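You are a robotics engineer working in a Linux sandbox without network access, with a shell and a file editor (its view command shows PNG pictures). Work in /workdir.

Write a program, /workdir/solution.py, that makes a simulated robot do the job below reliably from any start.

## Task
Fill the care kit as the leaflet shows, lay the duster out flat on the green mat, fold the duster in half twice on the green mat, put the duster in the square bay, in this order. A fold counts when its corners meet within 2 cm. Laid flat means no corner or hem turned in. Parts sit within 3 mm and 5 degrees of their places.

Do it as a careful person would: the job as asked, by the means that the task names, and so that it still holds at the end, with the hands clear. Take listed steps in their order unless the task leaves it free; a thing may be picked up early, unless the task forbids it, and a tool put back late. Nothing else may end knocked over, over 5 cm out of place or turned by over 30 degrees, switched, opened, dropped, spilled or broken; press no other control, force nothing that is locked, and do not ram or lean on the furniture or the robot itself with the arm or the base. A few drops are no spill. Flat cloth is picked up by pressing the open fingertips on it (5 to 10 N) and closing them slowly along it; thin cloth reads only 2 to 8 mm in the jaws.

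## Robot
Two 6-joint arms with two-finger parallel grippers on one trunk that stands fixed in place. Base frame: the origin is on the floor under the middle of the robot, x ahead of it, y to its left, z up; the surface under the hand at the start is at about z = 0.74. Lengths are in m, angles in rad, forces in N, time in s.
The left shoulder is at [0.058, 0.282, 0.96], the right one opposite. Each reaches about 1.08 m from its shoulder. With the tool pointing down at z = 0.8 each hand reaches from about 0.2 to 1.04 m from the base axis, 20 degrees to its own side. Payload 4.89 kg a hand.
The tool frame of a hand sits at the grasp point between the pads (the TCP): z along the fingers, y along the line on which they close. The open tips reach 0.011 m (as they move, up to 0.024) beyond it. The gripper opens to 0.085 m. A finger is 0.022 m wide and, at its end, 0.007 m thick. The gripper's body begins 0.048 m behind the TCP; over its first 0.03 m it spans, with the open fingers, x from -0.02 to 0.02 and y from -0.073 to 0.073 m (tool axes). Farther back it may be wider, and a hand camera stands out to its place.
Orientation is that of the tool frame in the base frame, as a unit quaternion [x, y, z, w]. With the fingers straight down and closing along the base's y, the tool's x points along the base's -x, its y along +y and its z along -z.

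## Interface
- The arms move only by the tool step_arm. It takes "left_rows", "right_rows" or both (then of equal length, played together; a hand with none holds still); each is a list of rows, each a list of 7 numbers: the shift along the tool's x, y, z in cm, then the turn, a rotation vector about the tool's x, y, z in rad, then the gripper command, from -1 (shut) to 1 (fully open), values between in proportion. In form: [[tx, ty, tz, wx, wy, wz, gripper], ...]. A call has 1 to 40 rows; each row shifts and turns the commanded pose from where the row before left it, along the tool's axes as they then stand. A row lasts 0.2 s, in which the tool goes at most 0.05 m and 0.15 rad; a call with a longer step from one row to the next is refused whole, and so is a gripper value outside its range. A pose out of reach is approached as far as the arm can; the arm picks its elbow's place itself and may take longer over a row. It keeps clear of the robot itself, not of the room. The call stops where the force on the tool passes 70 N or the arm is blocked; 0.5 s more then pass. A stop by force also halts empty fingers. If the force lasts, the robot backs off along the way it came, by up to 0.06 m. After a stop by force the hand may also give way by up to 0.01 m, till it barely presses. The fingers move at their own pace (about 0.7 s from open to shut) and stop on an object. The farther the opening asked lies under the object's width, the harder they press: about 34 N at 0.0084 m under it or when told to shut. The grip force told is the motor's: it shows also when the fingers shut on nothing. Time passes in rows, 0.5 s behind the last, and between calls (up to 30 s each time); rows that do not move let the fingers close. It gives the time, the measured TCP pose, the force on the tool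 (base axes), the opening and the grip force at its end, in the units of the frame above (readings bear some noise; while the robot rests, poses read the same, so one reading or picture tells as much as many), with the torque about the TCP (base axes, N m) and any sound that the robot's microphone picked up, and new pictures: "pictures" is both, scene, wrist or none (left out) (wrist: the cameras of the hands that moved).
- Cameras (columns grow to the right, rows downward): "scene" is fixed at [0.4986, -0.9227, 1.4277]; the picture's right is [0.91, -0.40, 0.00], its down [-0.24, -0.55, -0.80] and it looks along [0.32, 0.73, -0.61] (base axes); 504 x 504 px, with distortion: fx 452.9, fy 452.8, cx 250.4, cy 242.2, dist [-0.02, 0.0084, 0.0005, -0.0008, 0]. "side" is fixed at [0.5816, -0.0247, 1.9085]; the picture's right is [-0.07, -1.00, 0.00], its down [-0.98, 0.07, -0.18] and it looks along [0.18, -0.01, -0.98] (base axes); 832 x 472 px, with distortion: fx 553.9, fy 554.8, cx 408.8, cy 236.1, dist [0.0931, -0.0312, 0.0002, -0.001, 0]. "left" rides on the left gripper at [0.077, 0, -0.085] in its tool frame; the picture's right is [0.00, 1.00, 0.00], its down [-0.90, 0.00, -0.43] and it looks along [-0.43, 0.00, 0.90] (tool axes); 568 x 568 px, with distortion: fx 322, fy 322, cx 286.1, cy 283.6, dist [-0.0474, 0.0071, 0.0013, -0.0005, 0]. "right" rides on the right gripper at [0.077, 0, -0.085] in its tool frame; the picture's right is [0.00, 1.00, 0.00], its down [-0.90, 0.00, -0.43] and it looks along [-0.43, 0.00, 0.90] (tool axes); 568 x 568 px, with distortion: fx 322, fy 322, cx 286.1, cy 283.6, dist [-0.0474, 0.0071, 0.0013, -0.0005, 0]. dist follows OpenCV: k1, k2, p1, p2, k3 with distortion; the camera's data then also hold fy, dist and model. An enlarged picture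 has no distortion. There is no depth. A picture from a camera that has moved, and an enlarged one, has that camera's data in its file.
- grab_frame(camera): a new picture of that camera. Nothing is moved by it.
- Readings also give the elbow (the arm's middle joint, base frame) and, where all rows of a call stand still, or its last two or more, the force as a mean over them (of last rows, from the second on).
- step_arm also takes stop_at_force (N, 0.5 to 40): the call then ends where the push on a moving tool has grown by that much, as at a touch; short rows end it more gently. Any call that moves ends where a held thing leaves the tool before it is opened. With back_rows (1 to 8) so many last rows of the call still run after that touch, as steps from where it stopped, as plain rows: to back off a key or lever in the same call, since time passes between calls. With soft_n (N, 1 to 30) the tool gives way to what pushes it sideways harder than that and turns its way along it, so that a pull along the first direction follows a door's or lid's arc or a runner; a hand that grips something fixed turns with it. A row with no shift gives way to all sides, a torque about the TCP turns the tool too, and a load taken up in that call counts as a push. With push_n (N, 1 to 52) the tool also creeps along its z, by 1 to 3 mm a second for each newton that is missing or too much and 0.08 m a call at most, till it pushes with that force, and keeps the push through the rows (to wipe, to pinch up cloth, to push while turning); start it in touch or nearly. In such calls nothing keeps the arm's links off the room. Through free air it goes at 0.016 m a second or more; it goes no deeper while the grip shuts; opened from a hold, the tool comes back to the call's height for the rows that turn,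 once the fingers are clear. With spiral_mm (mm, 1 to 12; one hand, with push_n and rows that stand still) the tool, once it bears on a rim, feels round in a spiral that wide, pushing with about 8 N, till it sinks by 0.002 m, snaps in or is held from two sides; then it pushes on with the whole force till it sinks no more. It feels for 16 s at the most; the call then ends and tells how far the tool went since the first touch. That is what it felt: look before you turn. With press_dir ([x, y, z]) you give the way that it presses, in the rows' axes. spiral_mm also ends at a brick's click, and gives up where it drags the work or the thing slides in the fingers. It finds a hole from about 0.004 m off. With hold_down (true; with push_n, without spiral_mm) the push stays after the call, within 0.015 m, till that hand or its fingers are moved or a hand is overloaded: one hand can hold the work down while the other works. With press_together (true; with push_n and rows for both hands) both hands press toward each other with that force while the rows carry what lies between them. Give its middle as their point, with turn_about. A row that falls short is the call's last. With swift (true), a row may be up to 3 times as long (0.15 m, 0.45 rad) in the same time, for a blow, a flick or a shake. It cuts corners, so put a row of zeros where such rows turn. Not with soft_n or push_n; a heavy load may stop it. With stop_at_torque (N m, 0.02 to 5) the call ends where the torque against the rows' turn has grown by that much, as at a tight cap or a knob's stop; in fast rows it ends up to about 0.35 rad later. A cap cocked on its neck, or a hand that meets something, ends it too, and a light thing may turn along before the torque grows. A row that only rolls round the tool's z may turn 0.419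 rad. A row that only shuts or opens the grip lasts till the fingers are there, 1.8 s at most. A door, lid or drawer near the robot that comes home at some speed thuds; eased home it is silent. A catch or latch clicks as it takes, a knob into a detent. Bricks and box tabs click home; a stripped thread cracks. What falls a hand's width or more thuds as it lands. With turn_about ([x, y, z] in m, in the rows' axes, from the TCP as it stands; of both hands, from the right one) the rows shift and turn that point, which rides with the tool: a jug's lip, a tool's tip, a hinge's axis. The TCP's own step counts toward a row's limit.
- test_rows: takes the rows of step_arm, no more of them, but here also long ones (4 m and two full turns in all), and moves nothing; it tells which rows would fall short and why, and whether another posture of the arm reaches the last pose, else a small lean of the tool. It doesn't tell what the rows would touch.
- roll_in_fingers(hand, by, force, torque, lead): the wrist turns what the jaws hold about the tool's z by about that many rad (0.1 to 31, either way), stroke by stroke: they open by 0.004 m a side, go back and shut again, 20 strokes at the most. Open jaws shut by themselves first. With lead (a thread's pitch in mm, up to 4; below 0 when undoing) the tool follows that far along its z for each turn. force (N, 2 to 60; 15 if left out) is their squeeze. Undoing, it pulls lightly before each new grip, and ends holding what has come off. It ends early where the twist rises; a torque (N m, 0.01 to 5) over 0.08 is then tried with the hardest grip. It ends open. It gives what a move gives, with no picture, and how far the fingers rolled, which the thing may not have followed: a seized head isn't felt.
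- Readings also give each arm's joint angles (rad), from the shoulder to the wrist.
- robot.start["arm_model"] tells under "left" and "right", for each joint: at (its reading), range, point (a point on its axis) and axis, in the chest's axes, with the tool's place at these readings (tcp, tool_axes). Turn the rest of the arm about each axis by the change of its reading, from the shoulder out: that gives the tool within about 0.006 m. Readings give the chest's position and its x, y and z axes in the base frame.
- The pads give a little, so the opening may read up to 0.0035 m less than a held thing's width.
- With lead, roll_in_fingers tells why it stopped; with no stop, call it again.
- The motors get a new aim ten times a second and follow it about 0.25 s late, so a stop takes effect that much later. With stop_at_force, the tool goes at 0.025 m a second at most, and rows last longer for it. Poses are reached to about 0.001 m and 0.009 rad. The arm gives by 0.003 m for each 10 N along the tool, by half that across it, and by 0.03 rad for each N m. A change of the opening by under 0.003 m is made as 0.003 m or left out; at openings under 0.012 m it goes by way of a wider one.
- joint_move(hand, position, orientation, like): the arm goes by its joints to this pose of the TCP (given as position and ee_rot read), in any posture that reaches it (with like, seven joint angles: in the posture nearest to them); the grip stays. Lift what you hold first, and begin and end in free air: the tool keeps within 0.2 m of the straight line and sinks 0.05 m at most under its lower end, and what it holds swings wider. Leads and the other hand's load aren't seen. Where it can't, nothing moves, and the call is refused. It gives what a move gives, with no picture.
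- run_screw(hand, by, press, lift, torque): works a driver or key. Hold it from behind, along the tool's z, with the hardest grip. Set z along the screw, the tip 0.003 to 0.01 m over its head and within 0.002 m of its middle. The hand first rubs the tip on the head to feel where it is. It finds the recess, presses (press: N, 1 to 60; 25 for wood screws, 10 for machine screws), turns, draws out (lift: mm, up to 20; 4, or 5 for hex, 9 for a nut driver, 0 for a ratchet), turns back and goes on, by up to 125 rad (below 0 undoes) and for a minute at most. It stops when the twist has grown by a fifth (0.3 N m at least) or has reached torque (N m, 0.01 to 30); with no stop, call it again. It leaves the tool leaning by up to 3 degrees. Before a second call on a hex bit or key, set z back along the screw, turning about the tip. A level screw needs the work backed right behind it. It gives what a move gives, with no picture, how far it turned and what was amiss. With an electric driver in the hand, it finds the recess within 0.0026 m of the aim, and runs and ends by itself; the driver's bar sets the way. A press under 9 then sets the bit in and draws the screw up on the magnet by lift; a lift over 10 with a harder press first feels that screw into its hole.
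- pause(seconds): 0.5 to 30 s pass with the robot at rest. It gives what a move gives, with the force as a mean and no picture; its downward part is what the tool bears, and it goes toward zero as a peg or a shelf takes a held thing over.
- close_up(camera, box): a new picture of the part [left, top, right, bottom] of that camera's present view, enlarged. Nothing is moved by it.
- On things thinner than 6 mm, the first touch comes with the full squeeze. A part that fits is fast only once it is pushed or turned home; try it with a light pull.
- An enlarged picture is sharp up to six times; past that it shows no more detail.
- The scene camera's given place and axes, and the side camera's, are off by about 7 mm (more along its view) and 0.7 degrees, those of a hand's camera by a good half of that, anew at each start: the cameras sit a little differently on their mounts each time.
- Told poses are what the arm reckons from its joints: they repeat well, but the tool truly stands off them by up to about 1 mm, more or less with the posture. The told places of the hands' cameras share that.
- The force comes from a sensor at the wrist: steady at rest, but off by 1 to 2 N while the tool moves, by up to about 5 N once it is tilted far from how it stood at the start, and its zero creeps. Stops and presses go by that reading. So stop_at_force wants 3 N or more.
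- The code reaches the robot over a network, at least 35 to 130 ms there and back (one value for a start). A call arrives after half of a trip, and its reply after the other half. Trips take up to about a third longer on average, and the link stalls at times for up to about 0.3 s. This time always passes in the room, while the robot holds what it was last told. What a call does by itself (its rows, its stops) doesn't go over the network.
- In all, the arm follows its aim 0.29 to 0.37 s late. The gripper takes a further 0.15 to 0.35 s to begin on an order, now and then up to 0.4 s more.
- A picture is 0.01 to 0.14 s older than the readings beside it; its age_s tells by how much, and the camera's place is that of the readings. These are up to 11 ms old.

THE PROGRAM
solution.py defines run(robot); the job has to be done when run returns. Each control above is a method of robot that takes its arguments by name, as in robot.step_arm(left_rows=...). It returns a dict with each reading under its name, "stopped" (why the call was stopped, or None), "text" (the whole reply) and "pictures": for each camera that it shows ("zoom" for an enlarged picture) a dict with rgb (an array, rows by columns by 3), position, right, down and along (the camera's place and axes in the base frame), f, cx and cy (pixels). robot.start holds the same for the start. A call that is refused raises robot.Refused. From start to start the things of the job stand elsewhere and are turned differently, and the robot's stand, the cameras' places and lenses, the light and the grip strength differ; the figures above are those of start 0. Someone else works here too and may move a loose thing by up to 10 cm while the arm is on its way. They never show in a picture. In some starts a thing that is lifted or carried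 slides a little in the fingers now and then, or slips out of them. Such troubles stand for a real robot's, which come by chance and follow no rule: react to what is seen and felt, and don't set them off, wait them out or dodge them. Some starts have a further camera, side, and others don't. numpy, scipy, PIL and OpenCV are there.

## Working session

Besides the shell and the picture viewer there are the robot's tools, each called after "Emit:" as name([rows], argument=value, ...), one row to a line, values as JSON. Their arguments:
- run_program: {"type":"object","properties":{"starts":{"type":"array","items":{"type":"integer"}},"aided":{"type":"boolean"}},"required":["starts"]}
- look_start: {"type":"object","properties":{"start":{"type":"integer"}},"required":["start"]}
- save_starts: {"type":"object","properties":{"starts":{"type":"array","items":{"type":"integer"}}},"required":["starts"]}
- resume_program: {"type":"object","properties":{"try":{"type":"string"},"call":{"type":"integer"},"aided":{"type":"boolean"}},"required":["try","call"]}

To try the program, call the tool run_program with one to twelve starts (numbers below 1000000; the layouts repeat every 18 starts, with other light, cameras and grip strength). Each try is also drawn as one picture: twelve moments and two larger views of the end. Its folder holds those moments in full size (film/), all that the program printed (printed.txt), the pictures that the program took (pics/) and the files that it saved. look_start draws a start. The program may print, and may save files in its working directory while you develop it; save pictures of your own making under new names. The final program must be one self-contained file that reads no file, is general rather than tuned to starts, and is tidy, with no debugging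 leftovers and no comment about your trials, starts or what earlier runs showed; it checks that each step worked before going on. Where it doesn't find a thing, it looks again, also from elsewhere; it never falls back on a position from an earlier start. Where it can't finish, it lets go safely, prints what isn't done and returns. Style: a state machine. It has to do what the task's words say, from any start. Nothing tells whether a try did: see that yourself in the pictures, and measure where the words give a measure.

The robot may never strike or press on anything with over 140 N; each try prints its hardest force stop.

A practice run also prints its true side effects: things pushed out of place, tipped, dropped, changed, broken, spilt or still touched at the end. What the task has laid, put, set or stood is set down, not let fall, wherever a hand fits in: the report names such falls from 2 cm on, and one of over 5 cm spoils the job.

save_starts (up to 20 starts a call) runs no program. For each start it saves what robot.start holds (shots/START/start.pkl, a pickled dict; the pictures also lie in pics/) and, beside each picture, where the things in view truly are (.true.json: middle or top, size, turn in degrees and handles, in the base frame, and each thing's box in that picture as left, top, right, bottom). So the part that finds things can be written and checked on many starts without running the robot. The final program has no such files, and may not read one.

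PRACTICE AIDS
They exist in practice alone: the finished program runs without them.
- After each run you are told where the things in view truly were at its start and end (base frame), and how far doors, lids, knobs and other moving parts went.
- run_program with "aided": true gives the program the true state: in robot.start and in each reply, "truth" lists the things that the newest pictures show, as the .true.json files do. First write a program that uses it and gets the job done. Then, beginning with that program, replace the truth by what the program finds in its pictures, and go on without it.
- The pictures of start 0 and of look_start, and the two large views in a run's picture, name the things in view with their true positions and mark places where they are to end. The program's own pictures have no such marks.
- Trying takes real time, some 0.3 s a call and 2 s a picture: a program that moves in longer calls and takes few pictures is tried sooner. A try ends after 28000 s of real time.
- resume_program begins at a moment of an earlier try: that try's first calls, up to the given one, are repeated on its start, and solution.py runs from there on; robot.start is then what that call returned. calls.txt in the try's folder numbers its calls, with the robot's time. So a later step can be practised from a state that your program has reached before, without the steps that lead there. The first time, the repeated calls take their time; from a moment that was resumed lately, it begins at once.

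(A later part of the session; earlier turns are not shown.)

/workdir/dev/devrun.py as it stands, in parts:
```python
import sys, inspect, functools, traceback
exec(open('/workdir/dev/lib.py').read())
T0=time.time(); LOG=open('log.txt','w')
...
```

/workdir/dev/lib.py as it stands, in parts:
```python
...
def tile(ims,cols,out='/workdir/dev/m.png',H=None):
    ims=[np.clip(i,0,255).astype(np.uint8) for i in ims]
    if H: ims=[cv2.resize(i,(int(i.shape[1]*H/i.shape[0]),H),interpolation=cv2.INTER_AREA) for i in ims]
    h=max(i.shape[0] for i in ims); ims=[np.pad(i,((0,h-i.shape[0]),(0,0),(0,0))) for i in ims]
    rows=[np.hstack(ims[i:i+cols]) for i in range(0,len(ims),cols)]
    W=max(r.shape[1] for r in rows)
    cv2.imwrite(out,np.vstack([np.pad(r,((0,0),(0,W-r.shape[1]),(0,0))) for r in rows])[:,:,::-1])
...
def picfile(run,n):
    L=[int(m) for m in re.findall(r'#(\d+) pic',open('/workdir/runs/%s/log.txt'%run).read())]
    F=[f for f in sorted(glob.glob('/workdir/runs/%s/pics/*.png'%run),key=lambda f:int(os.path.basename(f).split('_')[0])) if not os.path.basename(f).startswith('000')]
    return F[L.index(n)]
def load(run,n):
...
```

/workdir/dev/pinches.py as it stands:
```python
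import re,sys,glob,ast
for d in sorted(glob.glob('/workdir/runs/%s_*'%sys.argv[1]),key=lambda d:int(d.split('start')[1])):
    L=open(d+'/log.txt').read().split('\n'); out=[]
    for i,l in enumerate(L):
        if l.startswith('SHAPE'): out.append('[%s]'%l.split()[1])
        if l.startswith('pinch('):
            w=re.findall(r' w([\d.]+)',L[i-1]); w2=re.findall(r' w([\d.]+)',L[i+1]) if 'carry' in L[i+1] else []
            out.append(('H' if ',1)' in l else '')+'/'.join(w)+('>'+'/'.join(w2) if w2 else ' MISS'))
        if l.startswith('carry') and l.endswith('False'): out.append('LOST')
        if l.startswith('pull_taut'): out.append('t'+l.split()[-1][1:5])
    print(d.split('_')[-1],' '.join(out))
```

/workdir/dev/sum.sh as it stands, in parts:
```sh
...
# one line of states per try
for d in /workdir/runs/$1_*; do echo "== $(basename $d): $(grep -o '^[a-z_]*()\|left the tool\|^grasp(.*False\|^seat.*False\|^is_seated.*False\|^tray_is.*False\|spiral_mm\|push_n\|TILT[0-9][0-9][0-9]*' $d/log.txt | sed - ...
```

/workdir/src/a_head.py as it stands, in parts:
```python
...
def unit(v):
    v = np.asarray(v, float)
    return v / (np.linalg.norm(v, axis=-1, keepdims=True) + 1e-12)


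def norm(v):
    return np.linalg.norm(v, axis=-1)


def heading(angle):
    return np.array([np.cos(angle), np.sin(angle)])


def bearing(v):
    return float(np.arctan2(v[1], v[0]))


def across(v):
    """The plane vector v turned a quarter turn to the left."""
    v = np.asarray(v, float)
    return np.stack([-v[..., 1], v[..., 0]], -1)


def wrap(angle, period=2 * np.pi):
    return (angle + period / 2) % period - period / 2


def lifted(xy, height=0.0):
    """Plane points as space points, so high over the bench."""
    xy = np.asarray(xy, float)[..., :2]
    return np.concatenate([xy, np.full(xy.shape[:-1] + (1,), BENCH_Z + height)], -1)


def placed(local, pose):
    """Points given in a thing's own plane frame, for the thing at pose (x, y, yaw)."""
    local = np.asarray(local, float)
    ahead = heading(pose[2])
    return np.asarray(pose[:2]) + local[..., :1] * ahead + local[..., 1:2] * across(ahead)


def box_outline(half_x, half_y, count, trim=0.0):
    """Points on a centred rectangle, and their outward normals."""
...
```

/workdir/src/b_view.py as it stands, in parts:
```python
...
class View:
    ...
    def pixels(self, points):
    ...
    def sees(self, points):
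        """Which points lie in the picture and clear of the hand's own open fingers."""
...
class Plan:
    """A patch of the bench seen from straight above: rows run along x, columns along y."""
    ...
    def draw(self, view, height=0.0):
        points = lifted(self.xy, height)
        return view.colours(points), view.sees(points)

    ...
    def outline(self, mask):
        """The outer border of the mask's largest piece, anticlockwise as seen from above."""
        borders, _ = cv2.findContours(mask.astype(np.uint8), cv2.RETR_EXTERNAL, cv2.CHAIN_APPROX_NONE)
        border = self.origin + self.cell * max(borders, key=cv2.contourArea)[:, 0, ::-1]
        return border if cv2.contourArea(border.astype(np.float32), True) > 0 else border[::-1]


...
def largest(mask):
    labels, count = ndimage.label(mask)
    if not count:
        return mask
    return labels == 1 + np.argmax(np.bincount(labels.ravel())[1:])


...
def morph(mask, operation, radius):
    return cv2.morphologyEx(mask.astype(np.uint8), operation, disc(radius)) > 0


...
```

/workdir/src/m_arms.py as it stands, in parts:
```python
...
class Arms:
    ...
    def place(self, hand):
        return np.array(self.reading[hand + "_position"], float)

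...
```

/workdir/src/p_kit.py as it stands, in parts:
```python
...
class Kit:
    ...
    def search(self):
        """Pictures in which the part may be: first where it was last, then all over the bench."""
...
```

View /workdir/dev/m.png

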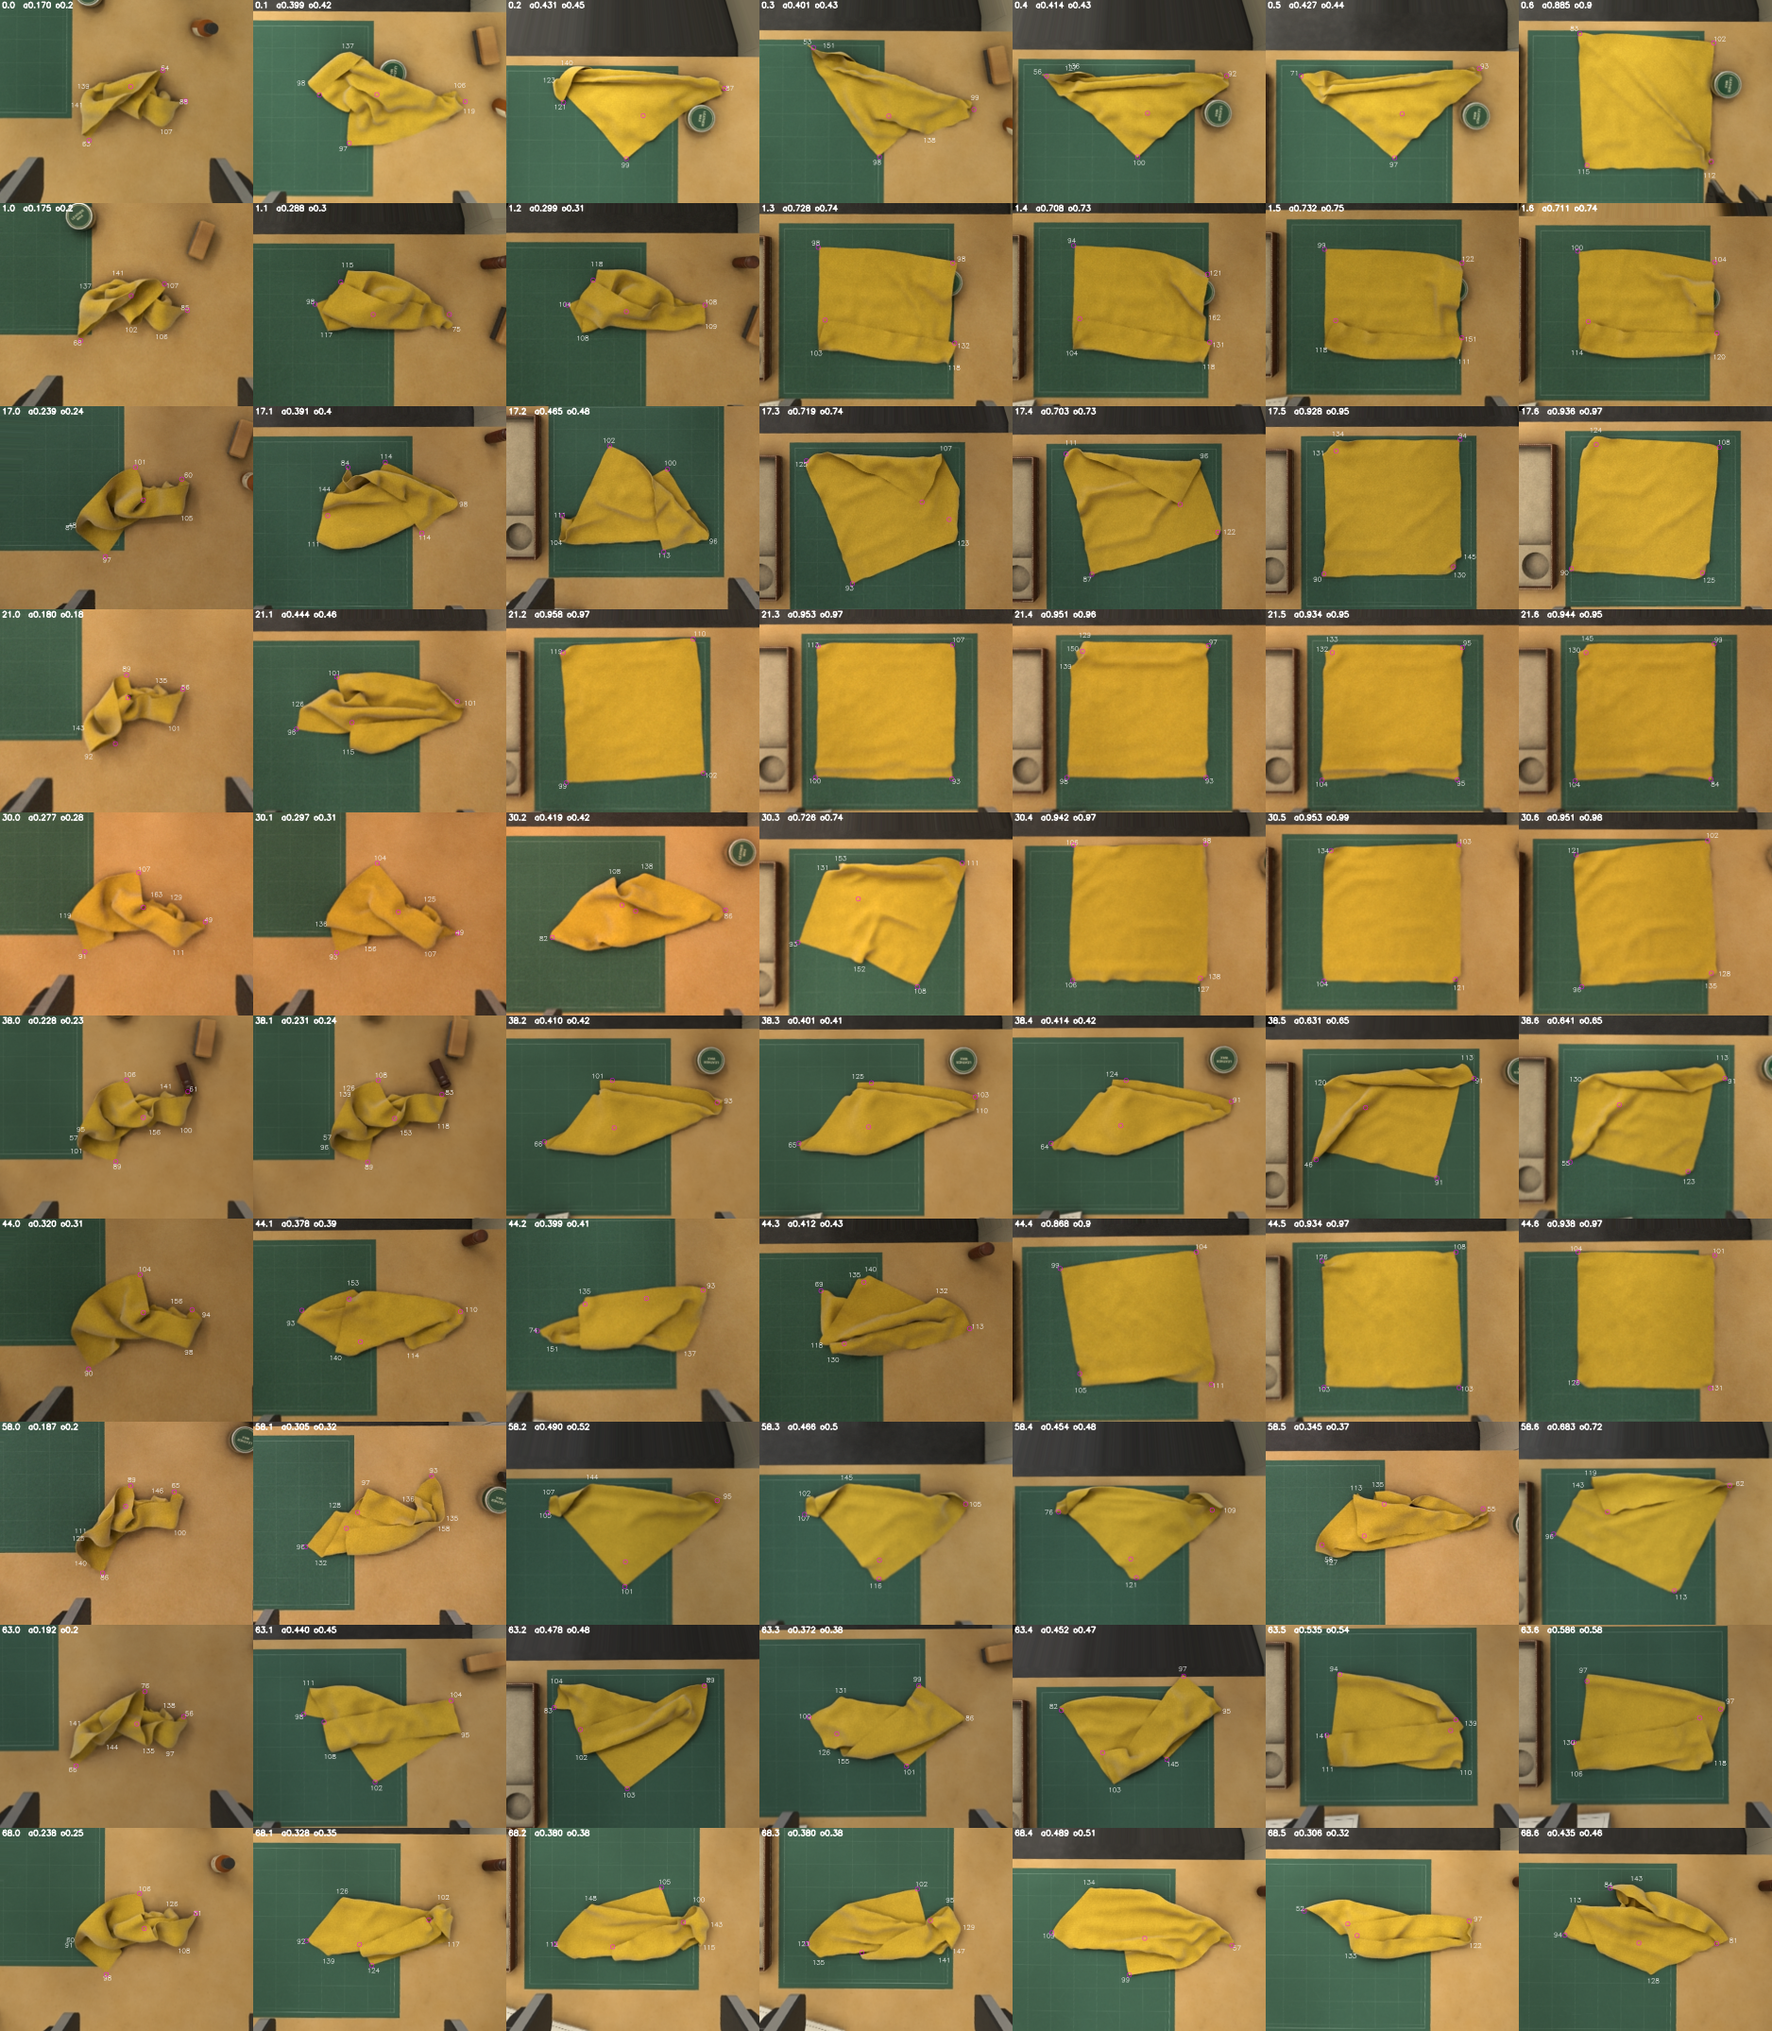

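```bash
cd /workdir; python3 dev/pinches.py 018; for s in 21 30 44 17; do echo == $s; grep 'SHAPE\|^pinch' runs/018_start$s/log.txt | sed -e 's/box.*corners//' | cut -c1-200; done
```

```text
start0 [0] 4.4>2.0 [1] 4.4/4.4>3.6/2.4 t.168 [2] 5.2>2.8 [3] 3.6/2.0>3.6/2.0 t.161 [4] 0.0 MISS [5] 6.4/2.4>3.2/2.4 t.115 [6] 2.0/1.6>2.0/1.6 t.137 [7]
start1 [0] 5.2>2.9 [1] 3.6/0.0 MISS [2] 4.0/1.2>3.6/1.2 t.134 [3] H2.3/0.0 MISS [4] 8.1/3.2>2.9/2.9 t.125 [5] 0.0/0.0 MISS [6] 5.2/0.8>2.3/0.0 LOST [7]
start17 [0] 2.9>2.0 [1] 6.8/6.0>4.8/5.6 t.137 [2] 2.9/2.9>2.9/2.9 t.132 [3] 3.6/3.6>2.9/3.2 t.139 [4] 3.6/4.0>3.2/1.6 t.134 [5] 3.2/9.2>4.0/9.2 t.127 [6] 3.6/4.4>3.6/4.4 t.124 [7]
start21 [0] 4.0>3.2 [1] 1.6/3.2>1.6/2.9 t.130 [2] H2.4/2.9>2.4/2.9 [3] H2.4/1.9>2.4/1.9 [4] H2.4/2.9>2.4/2.9 [5] 20.3/17.3>0.0/0.0 LOST [6] H2.9/2.4>2.9/2.4 [7]
start30 [0] 1.2>0.4 LOST [1] 2.0>2.0 [2] 6.0/2.9>2.3/2.3 t.121 [3] 2.3/2.0>2.3/2.0 t.126 [4] 4.0/3.2>3.2/3.2 t.126 [5] 2.9/4.4>2.9/2.0 t.128 [6] 3.2/3.2>2.9/3.2 t.126 [7]
start38 [0] 0.0 MISS [1] 2.4>2.0 [2] 1.5/0.0 MISS [3] 0.9>0.9 [4] 2.0/3.3>2.0/1.5 t.139 [5] 2.0/0.0 MISS [6] 2.9/2.4>2.9/2.4 t.148 [7]
start44 [0] 1.9>1.9 [1] 6.1/3.0>2.3/2.3 t.146 [2] 3.4>1.9 [3] 3.0/2.7>2.3/1.5 t.139 [4] H3.0/1.5>2.3/1.5 [5] 3.4/3.0>3.4/2.7 t.129 [6] 2.7/4.9>2.3/1.5 t.136 [7]
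start58 [0] 4.8>2.3 [1] 8.5/2.3>2.0/2.0 t.177 [2] 6.4/0.0 MISS [3] 4.0/4.4>1.6/4.4 t.157 [4] 6.8>3.2 [5] 2.9/5.2>2.3/4.4 t.136 [6] 6.4/6.0>0.0/2.3 LOST [7]
start63 [0] 1.7>1.7 [1] H1.9/4.1>1.9/3.6 [2] 3.1>1.2 [3] 4.3/1.9>4.3/1.9 t.153 [4] 3.6/3.1>3.1/2.9 t.125 [5] 4.3/5.3>2.9/4.3 t.122 [6] H3.6/2.9>3.1/2.9 [7]
start68 [0] 3.5>3.5 [1] 4.5/4.0>4.0/1.9 t.137 [2] 3.5/5.1>3.2/4.5 t.134 [3] 4.5>3.2 [4] 2.9>2.9 [5] 4.8>2.9 [6] 9.6/7.2>9.1/4.5 t.113 [7]
== 21
SHAPE 0  area 0.180 open 0.18 top 0.813  [[0.869, 0.446, 0.741], [0.887, 0.329, 0.741], [0.985, 0.302, 0.742], [0.839, 0.326, 0.741]]
pinch({left:([0.8838, 0.4336],[0.6905, -0.7233],0.04,0.05)}) -> True
SHAPE 1  area 0.444 open 0.46 top 0.781  [[0.73, 0.31, 0.769], [0.678, 0.052, 0.741], [0.789, -0.034, 0.741], [0.775, 0.085, 0.763]]
pinch({left:([0.7453, 0.3089],[0.4203, -0.9074],0.04,0.05),right:([0.6862, 0.0642],[0.59, 0.8074],0.04,0.05)}) -> True
SHAPE 2  area 0.958 open 0.97 top 0.754  [[0.604, 0.192, 0.741], [0.633, -0.086, 0.741], [0.91, -0.079, 0.741], [0.89, 0.214, 0.743]]
pinch({left:([0.8638, 0.2019],[-0.9973, -0.0728],0.036,1),right:([0.8833, -0.0655],[-0.9973, -0.0728],0.036,1)}) -> True
SHAPE 3  area 0.953 open 0.97 top 0.752  [[0.624, 0.175, 0.741], [0.627, -0.112, 0.741], [0.907, -0.118, 0.741], [0.91, 0.174, 0.741]]
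pinch({left:([0.649, 0.163],[0.9996, 0.0282],0.036,1),right:([0.6565, -0.1026],[0.9996, 0.0282],0.036,1)}) -> True
SHAPE 4  area 0.951 open 0.96 top 0.758  [[0.623, 0.178, 0.741], [0.635, -0.091, 0.741], [0.904, -0.124, 0.741], [0.904, 0.173, 0.742]]
pinch({left:([0.8781, 0.1586],[-1.0, -0.0015],0.036,1),right:([0.8785, -0.1089],[-1.0, -0.0015],0.036,1)}) -> True
SHAPE 5  area 0.934 open 0.95 top 0.762  [[0.627, 0.184, 0.743], [0.638, -0.094, 0.741], [0.91, -0.116, 0.741], [0.909, 0.173, 0.742]]
pinch({left:([0.6345, 0.1735],[0.6057, -0.7957],0.04,0.05),right:([0.6441, -0.0964],[0.4905, 0.8715],0.04,0.05)}) -> True
SHAPE 6  area 0.944 open 0.95 top 0.758  [[0.619, 0.18, 0.741], [0.638, -0.094, 0.741], [0.911, -0.117, 0.741], [0.908, 0.173, 0.745]]
pinch({left:([0.8843, 0.162],[-1.0, -0.0025],0.036,1),right:([0.885, -0.1024],[-1.0, -0.0025],0.036,1)}) -> True
SHAPE 7  area 0.959 open 0.98 top 0.752  [[0.622, 0.183, 0.741], [0.638, -0.095, 0.741], [0.907, -0.117, 0.741], [0.908, 0.176, 0.743]]
== 30
SHAPE 0  area 0.277 open 0.28 top 0.794  [[0.951, 0.367, 0.742], [0.92, 0.235, 0.741], [1.015, 0.11, 0.741], [0.846, 0.225, 0.742]]
pinch({left:([0.9585, 0.3512],[0.4333, -0.9013],0.04,0.05)}) -> True
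SHAPE 1  area 0.297 open 0.31 top 0.783  [[0.97, 0.368, 0.745], [0.925, 0.241, 0.741], [1.012, 0.109, 0.741], [0.821, 0.196, 0.742]]
pinch({left:([0.9676, 0.3461],[-0.0402, -0.9992],0.04,0.05)}) -> True
SHAPE 2  area 0.419 open 0.42 top 0.79  [[0.758, 0.257, 0.75], [0.76, 0.065, 0.741], [0.816, -0.113, 0.741], [0.747, 0.036, 0.741]]
pinch({left:([0.7645, 0.2384],[-0.2515, -0.9679],0.04,0.05),right:([0.703, 0.0159],[0.9996, -0.0277],0.04,0.05)}) -> True
SHAPE 3  area 0.726 open 0.74 top 0.77  [[0.632, 0.123, 0.754], [0.895, 0.027, 0.741], [0.801, -0.228, 0.741], [0.708, -0.099, 0.743]]
pinch({left:([0.8799, 0.0213],[-0.9622, -0.2725],0.04,0.05),right:([0.7937, -0.2132],[-0.4381, 0.8989],0.04,0.05)}) -> True
SHAPE 4  area 0.942 open 0.97 top 0.752  [[0.598, 0.139, 0.743], [0.884, 0.128, 0.741], [0.889, -0.145, 0.741], [0.6, -0.143, 0.741]]
pinch({left:([0.6109, 0.125],[0.7642, -0.645],0.04,0.05),right:([0.6139, -0.1316],[0.7257, 0.688],0.04,0.05)}) -> True
SHAPE 5  area 0.953 open 0.99 top 0.756  [[0.623, 0.131, 0.742], [0.91, 0.124, 0.741], [0.914, -0.157, 0.741], [0.636, -0.142, 0.741]]
pinch({left:([0.9058, 0.1145],[-0.8566, -0.516],0.04,0.05),right:([0.9015, -0.1471],[-0.7442, 0.668],0.04,0.05)}) -> True
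SHAPE 6  area 0.951 open 0.98 top 0.752  [[0.605, 0.127, 0.741], [0.887, 0.135, 0.741], [0.916, -0.142, 0.742], [0.635, -0.154, 0.741]]
pinch({left:([0.6162, 0.1163],[0.7852, -0.6192],0.04,0.05),right:([0.6458, -0.1436],[0.7037, 0.7105],0.04,0.05)}) -> True
SHAPE 7  area 0.948 open 0.96 top 0.756  [[0.631, 0.131, 0.746], [0.905, 0.121, 0.741], [0.914, -0.164, 0.741], [0.636, -0.141, 0.741]]
== 44
SHAPE 0  area 0.320 open 0.31 top 0.789  [[0.902, 0.267, 0.741], [0.908, 0.163, 0.741], [1.028, 0.046, 0.741], [0.827, 0.156, 0.741]]
pinch({left:([0.9196, 0.2747],[0.311, -0.9504],0.035,0.05)}) -> True
SHAPE 1  area 0.378 open 0.39 top 0.77  [[0.754, 0.261, 0.741], [0.818, 0.047, 0.741], [0.751, -0.078, 0.741], [0.727, 0.023, 0.743]]
pinch({left:([0.8244, 0.1609],[-0.9754, 0.2204],0.035,0.05),right:([0.7735, -0.0776],[-0.2173, 0.9761],0.035,0.05)}) -> True
SHAPE 2  area 0.399 open 0.41 top 0.767  [[0.761, 0.137, 0.741], [0.779, 0.016, 0.742], [0.848, -0.217, 0.741], [0.791, -0.115, 0.741]]
pinch({left:([0.7648, 0.1348],[0.5303, -0.8478],0.035,0.05)}) -> True
SHAPE 3  area 0.412 open 0.43 top 0.79  [[0.762, 0.267, 0.742], [0.794, -0.001, 0.741], [0.681, -0.051, 0.741], [0.663, 0.041, 0.741]]
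pinch({left:([0.7543, 0.2559],[-0.1879, -0.9822],0.035,0.05),right:([0.8064, -0.0208],[-0.9434, 0.3318],0.035,0.05)}) -> True
SHAPE 4  area 0.868 open 0.9 top 0.765  [[0.896, 0.108, 0.747], [0.873, -0.173, 0.742], [0.649, -0.215, 0.745], [0.614, 0.076, 0.741]]
pinch({left:([0.6304, 0.0644],[0.9916, 0.1294],0.03,1),right:([0.6647, -0.1984],[0.9916, 0.1294],0.03,1)}) -> True
SHAPE 5  area 0.934 open 0.97 top 0.753  [[0.912, 0.06, 0.744], [0.911, -0.229, 0.741], [0.642, -0.233, 0.742], [0.623, 0.053, 0.741]]
pinch({left:([0.8979, 0.0556],[-0.7089, -0.7053],0.035,0.05),right:([0.8996, -0.2162],[-0.6812, 0.7321],0.035,0.05)}) -> True
SHAPE 6  area 0.938 open 0.97 top 0.752  [[0.894, 0.102, 0.741], [0.881, -0.183, 0.741], [0.604, -0.181, 0.748], [0.611, 0.111, 0.741]]
pinch({left:([0.6196, 0.0998],[0.7348, -0.6783],0.035,0.05),right:([0.6134, -0.172],[0.6956, 0.7185],0.035,0.05)}) -> True
SHAPE 7  area 0.929 open 0.96 top 0.759  [[0.927, 0.103, 0.741], [0.863, -0.175, 0.747], [0.635, -0.181, 0.757], [0.644, 0.102, 0.741]]
== 17
SHAPE 0  area 0.239 open 0.24 top 0.799  [[0.825, 0.404, 0.741], [0.87, 0.322, 0.741], [0.99, 0.241, 0.741], [0.8, 0.305, 0.741]]
pinch({left:([0.932, 0.192],[0.1111, 0.9938],0.04,0.05)}) -> True
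SHAPE 1  area 0.391 open 0.4 top 0.788  [[0.771, 0.097, 0.741], [0.668, 0.14, 0.764], [0.808, 0.298, 0.742], [0.657, 0.22, 0.743]]
pinch({left:([0.743, 0.3612],[-0.1424, -0.9898],0.04,0.05),right:([0.8187, 0.0867],[-0.4738, 0.8806],0.04,0.05)}) -> True
SHAPE 2  area 0.465 open 0.48 top 0.778  [[0.844, -0.069, 0.746], [0.695, 0.032, 0.741], [0.921, 0.148, 0.741], [0.745, 0.156, 0.743]]
pinch({left:([0.8865, 0.2322],[-0.4963, -0.8681],0.04,0.05),right:([0.7097, 0.0367],[0.9448, 0.3277],0.04,0.05)}) -> True
SHAPE 3  area 0.719 open 0.74 top 0.764  [[0.903, 0.036, 0.748], [0.641, -0.062, 0.741], [0.729, 0.185, 0.743], [0.766, 0.243, 0.741]]
pinch({left:([0.6392, 0.2205],[0.9065, -0.4222],0.04,0.05),right:([0.6529, -0.0501],[0.1555, 0.9878],0.04,0.05)}) -> True
SHAPE 4  area 0.703 open 0.73 top 0.761  [[0.88, -0.001, 0.749], [0.623, -0.056, 0.741], [0.731, 0.188, 0.746], [0.79, 0.268, 0.751]]
pinch({left:([0.7848, 0.2633],[-0.1933, -0.9811],0.04,0.05),right:([0.8683, 0.0047],[-0.8463, 0.5328],0.04,0.05)}) -> True
SHAPE 5  area 0.928 open 0.95 top 0.756  [[0.896, -0.049, 0.756], [0.634, -0.023, 0.741], [0.609, 0.242, 0.741], [0.881, 0.228, 0.753]]
pinch({left:([0.621, 0.2294],[0.7055, -0.7087],0.04,0.05),right:([0.6465, -0.0384],[0.3019, 0.9533],0.04,0.05)}) -> True
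SHAPE 6  area 0.936 open 0.97 top 0.753  [[0.895, -0.085, 0.753], [0.63, -0.032, 0.741], [0.636, 0.231, 0.741], [0.904, 0.195, 0.753]]
pinch({left:([0.9004, 0.1876],[-0.7528, -0.6582],0.04,0.05),right:([0.8895, -0.076],[-0.5435, 0.8394],0.04,0.05)}) -> True
SHAPE 7  area 0.945 open 0.97 top 0.753  [[0.885, -0.057, 0.751], [0.601, -0.045, 0.741], [0.614, 0.245, 0.741], [0.879, 0.215, 0.753]]
```

```bash
cd /workdir; mkdir -p old; cp -r src old/src_018
cat > src/e_shape.py <<'EOF'


# ---------------------------------------------------------------- the duster's outline

# A pointed place of the outline: its angle, and the direction in which the cloth lies from it.
# A flat one is where two straight edges would meet squarely; cut is how far the cloth stays short of that.
Tip = namedtuple("Tip", "xy angle inward flat cut", defaults=(False, 0.0))
STEP = 0.002


def is_yellow(view):
    red, blue = view.tone @ RED, view.tone @ BLUE
    return (red + 0.3 * blue < -0.07) & (blue < 0.04) & (red > -0.26) & (red < 0.17)


class Shape:
    """The duster as seen from above. Of several views, the steepest has the say at each place."""

    def __init__(self, views, plan):
        points = lifted(plan.xy, 0.003)
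        votes, seen = np.zeros((2, *plan.xy.shape[:2]))
        for view in views:
            weight = view.sees(points) / (0.05 + norm(plan.xy - view.place[:2])) ** 4
            votes += weight * (view.at(view.pixels(points), is_yellow(view).astype(np.float32)) - 0.49)
            seen += weight
        mask = largest(morph(morph(votes > 0, cv2.MORPH_CLOSE, 1), cv2.MORPH_OPEN, 1))
        mask = ndimage.binary_fill_holes(mask)
        self.views = views
        self.area = mask.sum() * plan.cell ** 2 / DUSTER_SIDE ** 2
        self.found = self.area > 0.03
        if self.found:
            self.unseen = plan.xy[morph(mask, cv2.MORPH_DILATE, 3) & (seen == 0)]
            self.middle = plan.xy[mask].mean(0)
            self.outline = self.even_outline(plan.outline(mask))
            self.corners = self.find_corners()
            self.tips = self.corners + [tip for tip in self.find_tips()
                                        if all(norm(tip.xy - corner.xy) > 0.028 for corner in self.corners)]
            self.pose, self.half = self.fit_box()

    @staticmethod
    def even_outline(border):
        """The border, smoothed and with evenly spaced points."""
        border = ndimage.gaussian_filter1d(border, 1.0, axis=0, mode="wrap")
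        closed = np.vstack([border, border[:1]])
        run = np.append(0, np.cumsum(norm(np.diff(closed, axis=0))))
        return np.column_stack([np.interp(np.arange(0, run[-1], STEP), run, axis) for axis in closed.T])

    def angles(self, arm):
        """At each point of the outline: the inner angle between the points so far on and back, and its middle."""
        on, back = (np.roll(self.outline, way * int(arm / STEP), 0) - self.outline for way in (-1, 1))
        start = np.arctan2(on[:, 1], on[:, 0])
        angle = (np.arctan2(back[:, 1], back[:, 0]) - start) % (2 * np.pi)
        return angle, start + angle / 2

    def find_tips(self):
        sharp = self.angles(0.014)[0]
        angle, middle = self.angles(0.028)
        both = sharp + angle
        peaks = (both == ndimage.minimum_filter1d(both, 21, mode="wrap")) & (both < np.radians(295))
        return [Tip(self.outline[i], angle[i], heading(middle[i])) for i in np.flatnonzero(peaks)]

    def edge_lines(self, way):
        """For each point of the outline, the line through a stretch further on or back: middle, direction, scatter."""
        steps = np.arange(9, 41)
        stretch = self.outline[(np.arange(len(self.outline))[:, None] + way * steps) % len(self.outline)]
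        middle = stretch.mean(1)
        direction = unit(np.einsum("k,nkj->nj", steps - steps.mean(), stretch))
        return middle, direction, np.einsum("nkj,nj->nk", stretch - middle[:, None], across(direction)).std(1)

    def find_corners(self):
        (a, on, rough_on), (b, back, rough_back) = self.edge_lines(1), self.edge_lines(-1)
        angle = np.arctan2(np.sum(across(on) * back, -1), np.sum(on * back, -1))
        meet = a + on * (np.sum((b - a) * across(back), -1) / np.minimum(np.sum(on * across(back), -1), -0.1))[:, None]
        rough = np.maximum(rough_on, rough_back)
        flaw = np.abs(angle - np.pi / 2) / 0.3 + rough / 0.002 + norm(meet - self.outline) / 0.01
        good = (np.abs(angle - np.pi / 2) < 0.27) & (rough < 0.0022) & (norm(meet - self.outline) < 0.022)
        peaks = good & (flaw == ndimage.minimum_filter1d(np.where(good, flaw, np.inf), 41, mode="wrap"))
        return [Tip(meet[i], angle[i], unit(on[i] + back[i]), True, self.gap_to(meet[i])) for i in np.flatnonzero(peaks)]

    def span_from(self, xy):
        return norm(self.outline - xy).max()

    def gap_to(self, points):
        return norm(np.asarray(points)[..., None, :] - self.outline).min(-1)

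    def fit_box(self):
        """The rectangle that the outline follows: its pose and its half sides."""
        centre, size, degrees = cv2.minAreaRect(self.outline.astype(np.float32))
        yaw = wrap(np.radians(degrees), np.pi / 2)
        size = size if abs(wrap(np.radians(degrees) - yaw, np.pi)) < 0.1 else size[::-1]

        def misses(s):
            return np.max(np.abs(placed(self.outline - s[:2], (0, 0, -s[2]))) - s[3:], axis=1)

        box = least_squares(misses, [*centre, yaw, *np.divide(size, 2)], loss="cauchy", f_scale=0.003, x_scale=0.001).x
        return box[:3], box[3:]

    def box_corners(self):
        return placed(self.half * np.array([(1, 1), (-1, 1), (-1, -1), (1, -1)]), self.pose)

    def box_flaw(self):
        """How far the outline strays from the rectangle, its corners left aside."""
        return self.gap_to(placed(box_outline(*self.half, 25, trim=0.025)[0], self.pose)).max()

    def lies_within(self, pose, half):
        return (np.abs(placed(self.outline - pose[:2], (0, 0, -pose[2]))) < half).all()
EOF
cat > dev/t_corner.py <<'EOF'
exec(open('/workdir/dev/lib.py').read())
ims=[]; data=[]
for d in sorted(glob.glob('/workdir/runs/018_*'),key=lambda d:int(d.split('start')[1])):
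    L=open(d+'/log.txt').read().split('\n'); last=None
    for l in L:
        m=re.search(r'#(\d+) pic',l)
        if m: last=int(m.group(1))
        if l.startswith('SHAPE') and int(l.split()[1])>0:
            v=load(os.path.basename(d),last); K=np.array(ast.literal_eval(l.split('corners ')[1]))
            c=K[:,:2].mean(0); sh=Shape([v],Plan(c,0.3,0.35,0.002))
            plan=Plan(sh.middle,0.2,0.22,0.001); im=plan.draw(v,0.003)[0].clip(0,255).astype(np.uint8).copy()
            def px(p): q=(np.asarray(p)[:2]-plan.origin)/plan.cell; return int(round(q[1])),int(round(q[0]))
            for t in sh.tips:
                if t.flat:
                    for s in (1,-1): cv2.line(im,px(t.xy),px(t.xy+0.07*heading(bearing(t.inward)+s*t.angle/2)),(0,0,255),2)
                    cv2.putText(im,'%.0f'%(t.cut*1000),px(t.xy+0.035*t.inward+(0.008,-0.012)),0,0.8,(0,0,0),2)
                else: cv2.circle(im,px(t.xy),3,(255,255,255),-1)
            for p in K: cv2.circle(im,px(p),7,(255,0,255),2)
            cv2.putText(im,'%.0fx%.0f f%.0f'%(*(2000*sh.half),1000*sh.box_flaw()),(4,24),0,0.9,(255,255,255),2)
            ims.append(im)
tile(ims,10,H=172)
EOF
timeout 500 python3 dev/t_corner.py
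```

```text
(no output)
```

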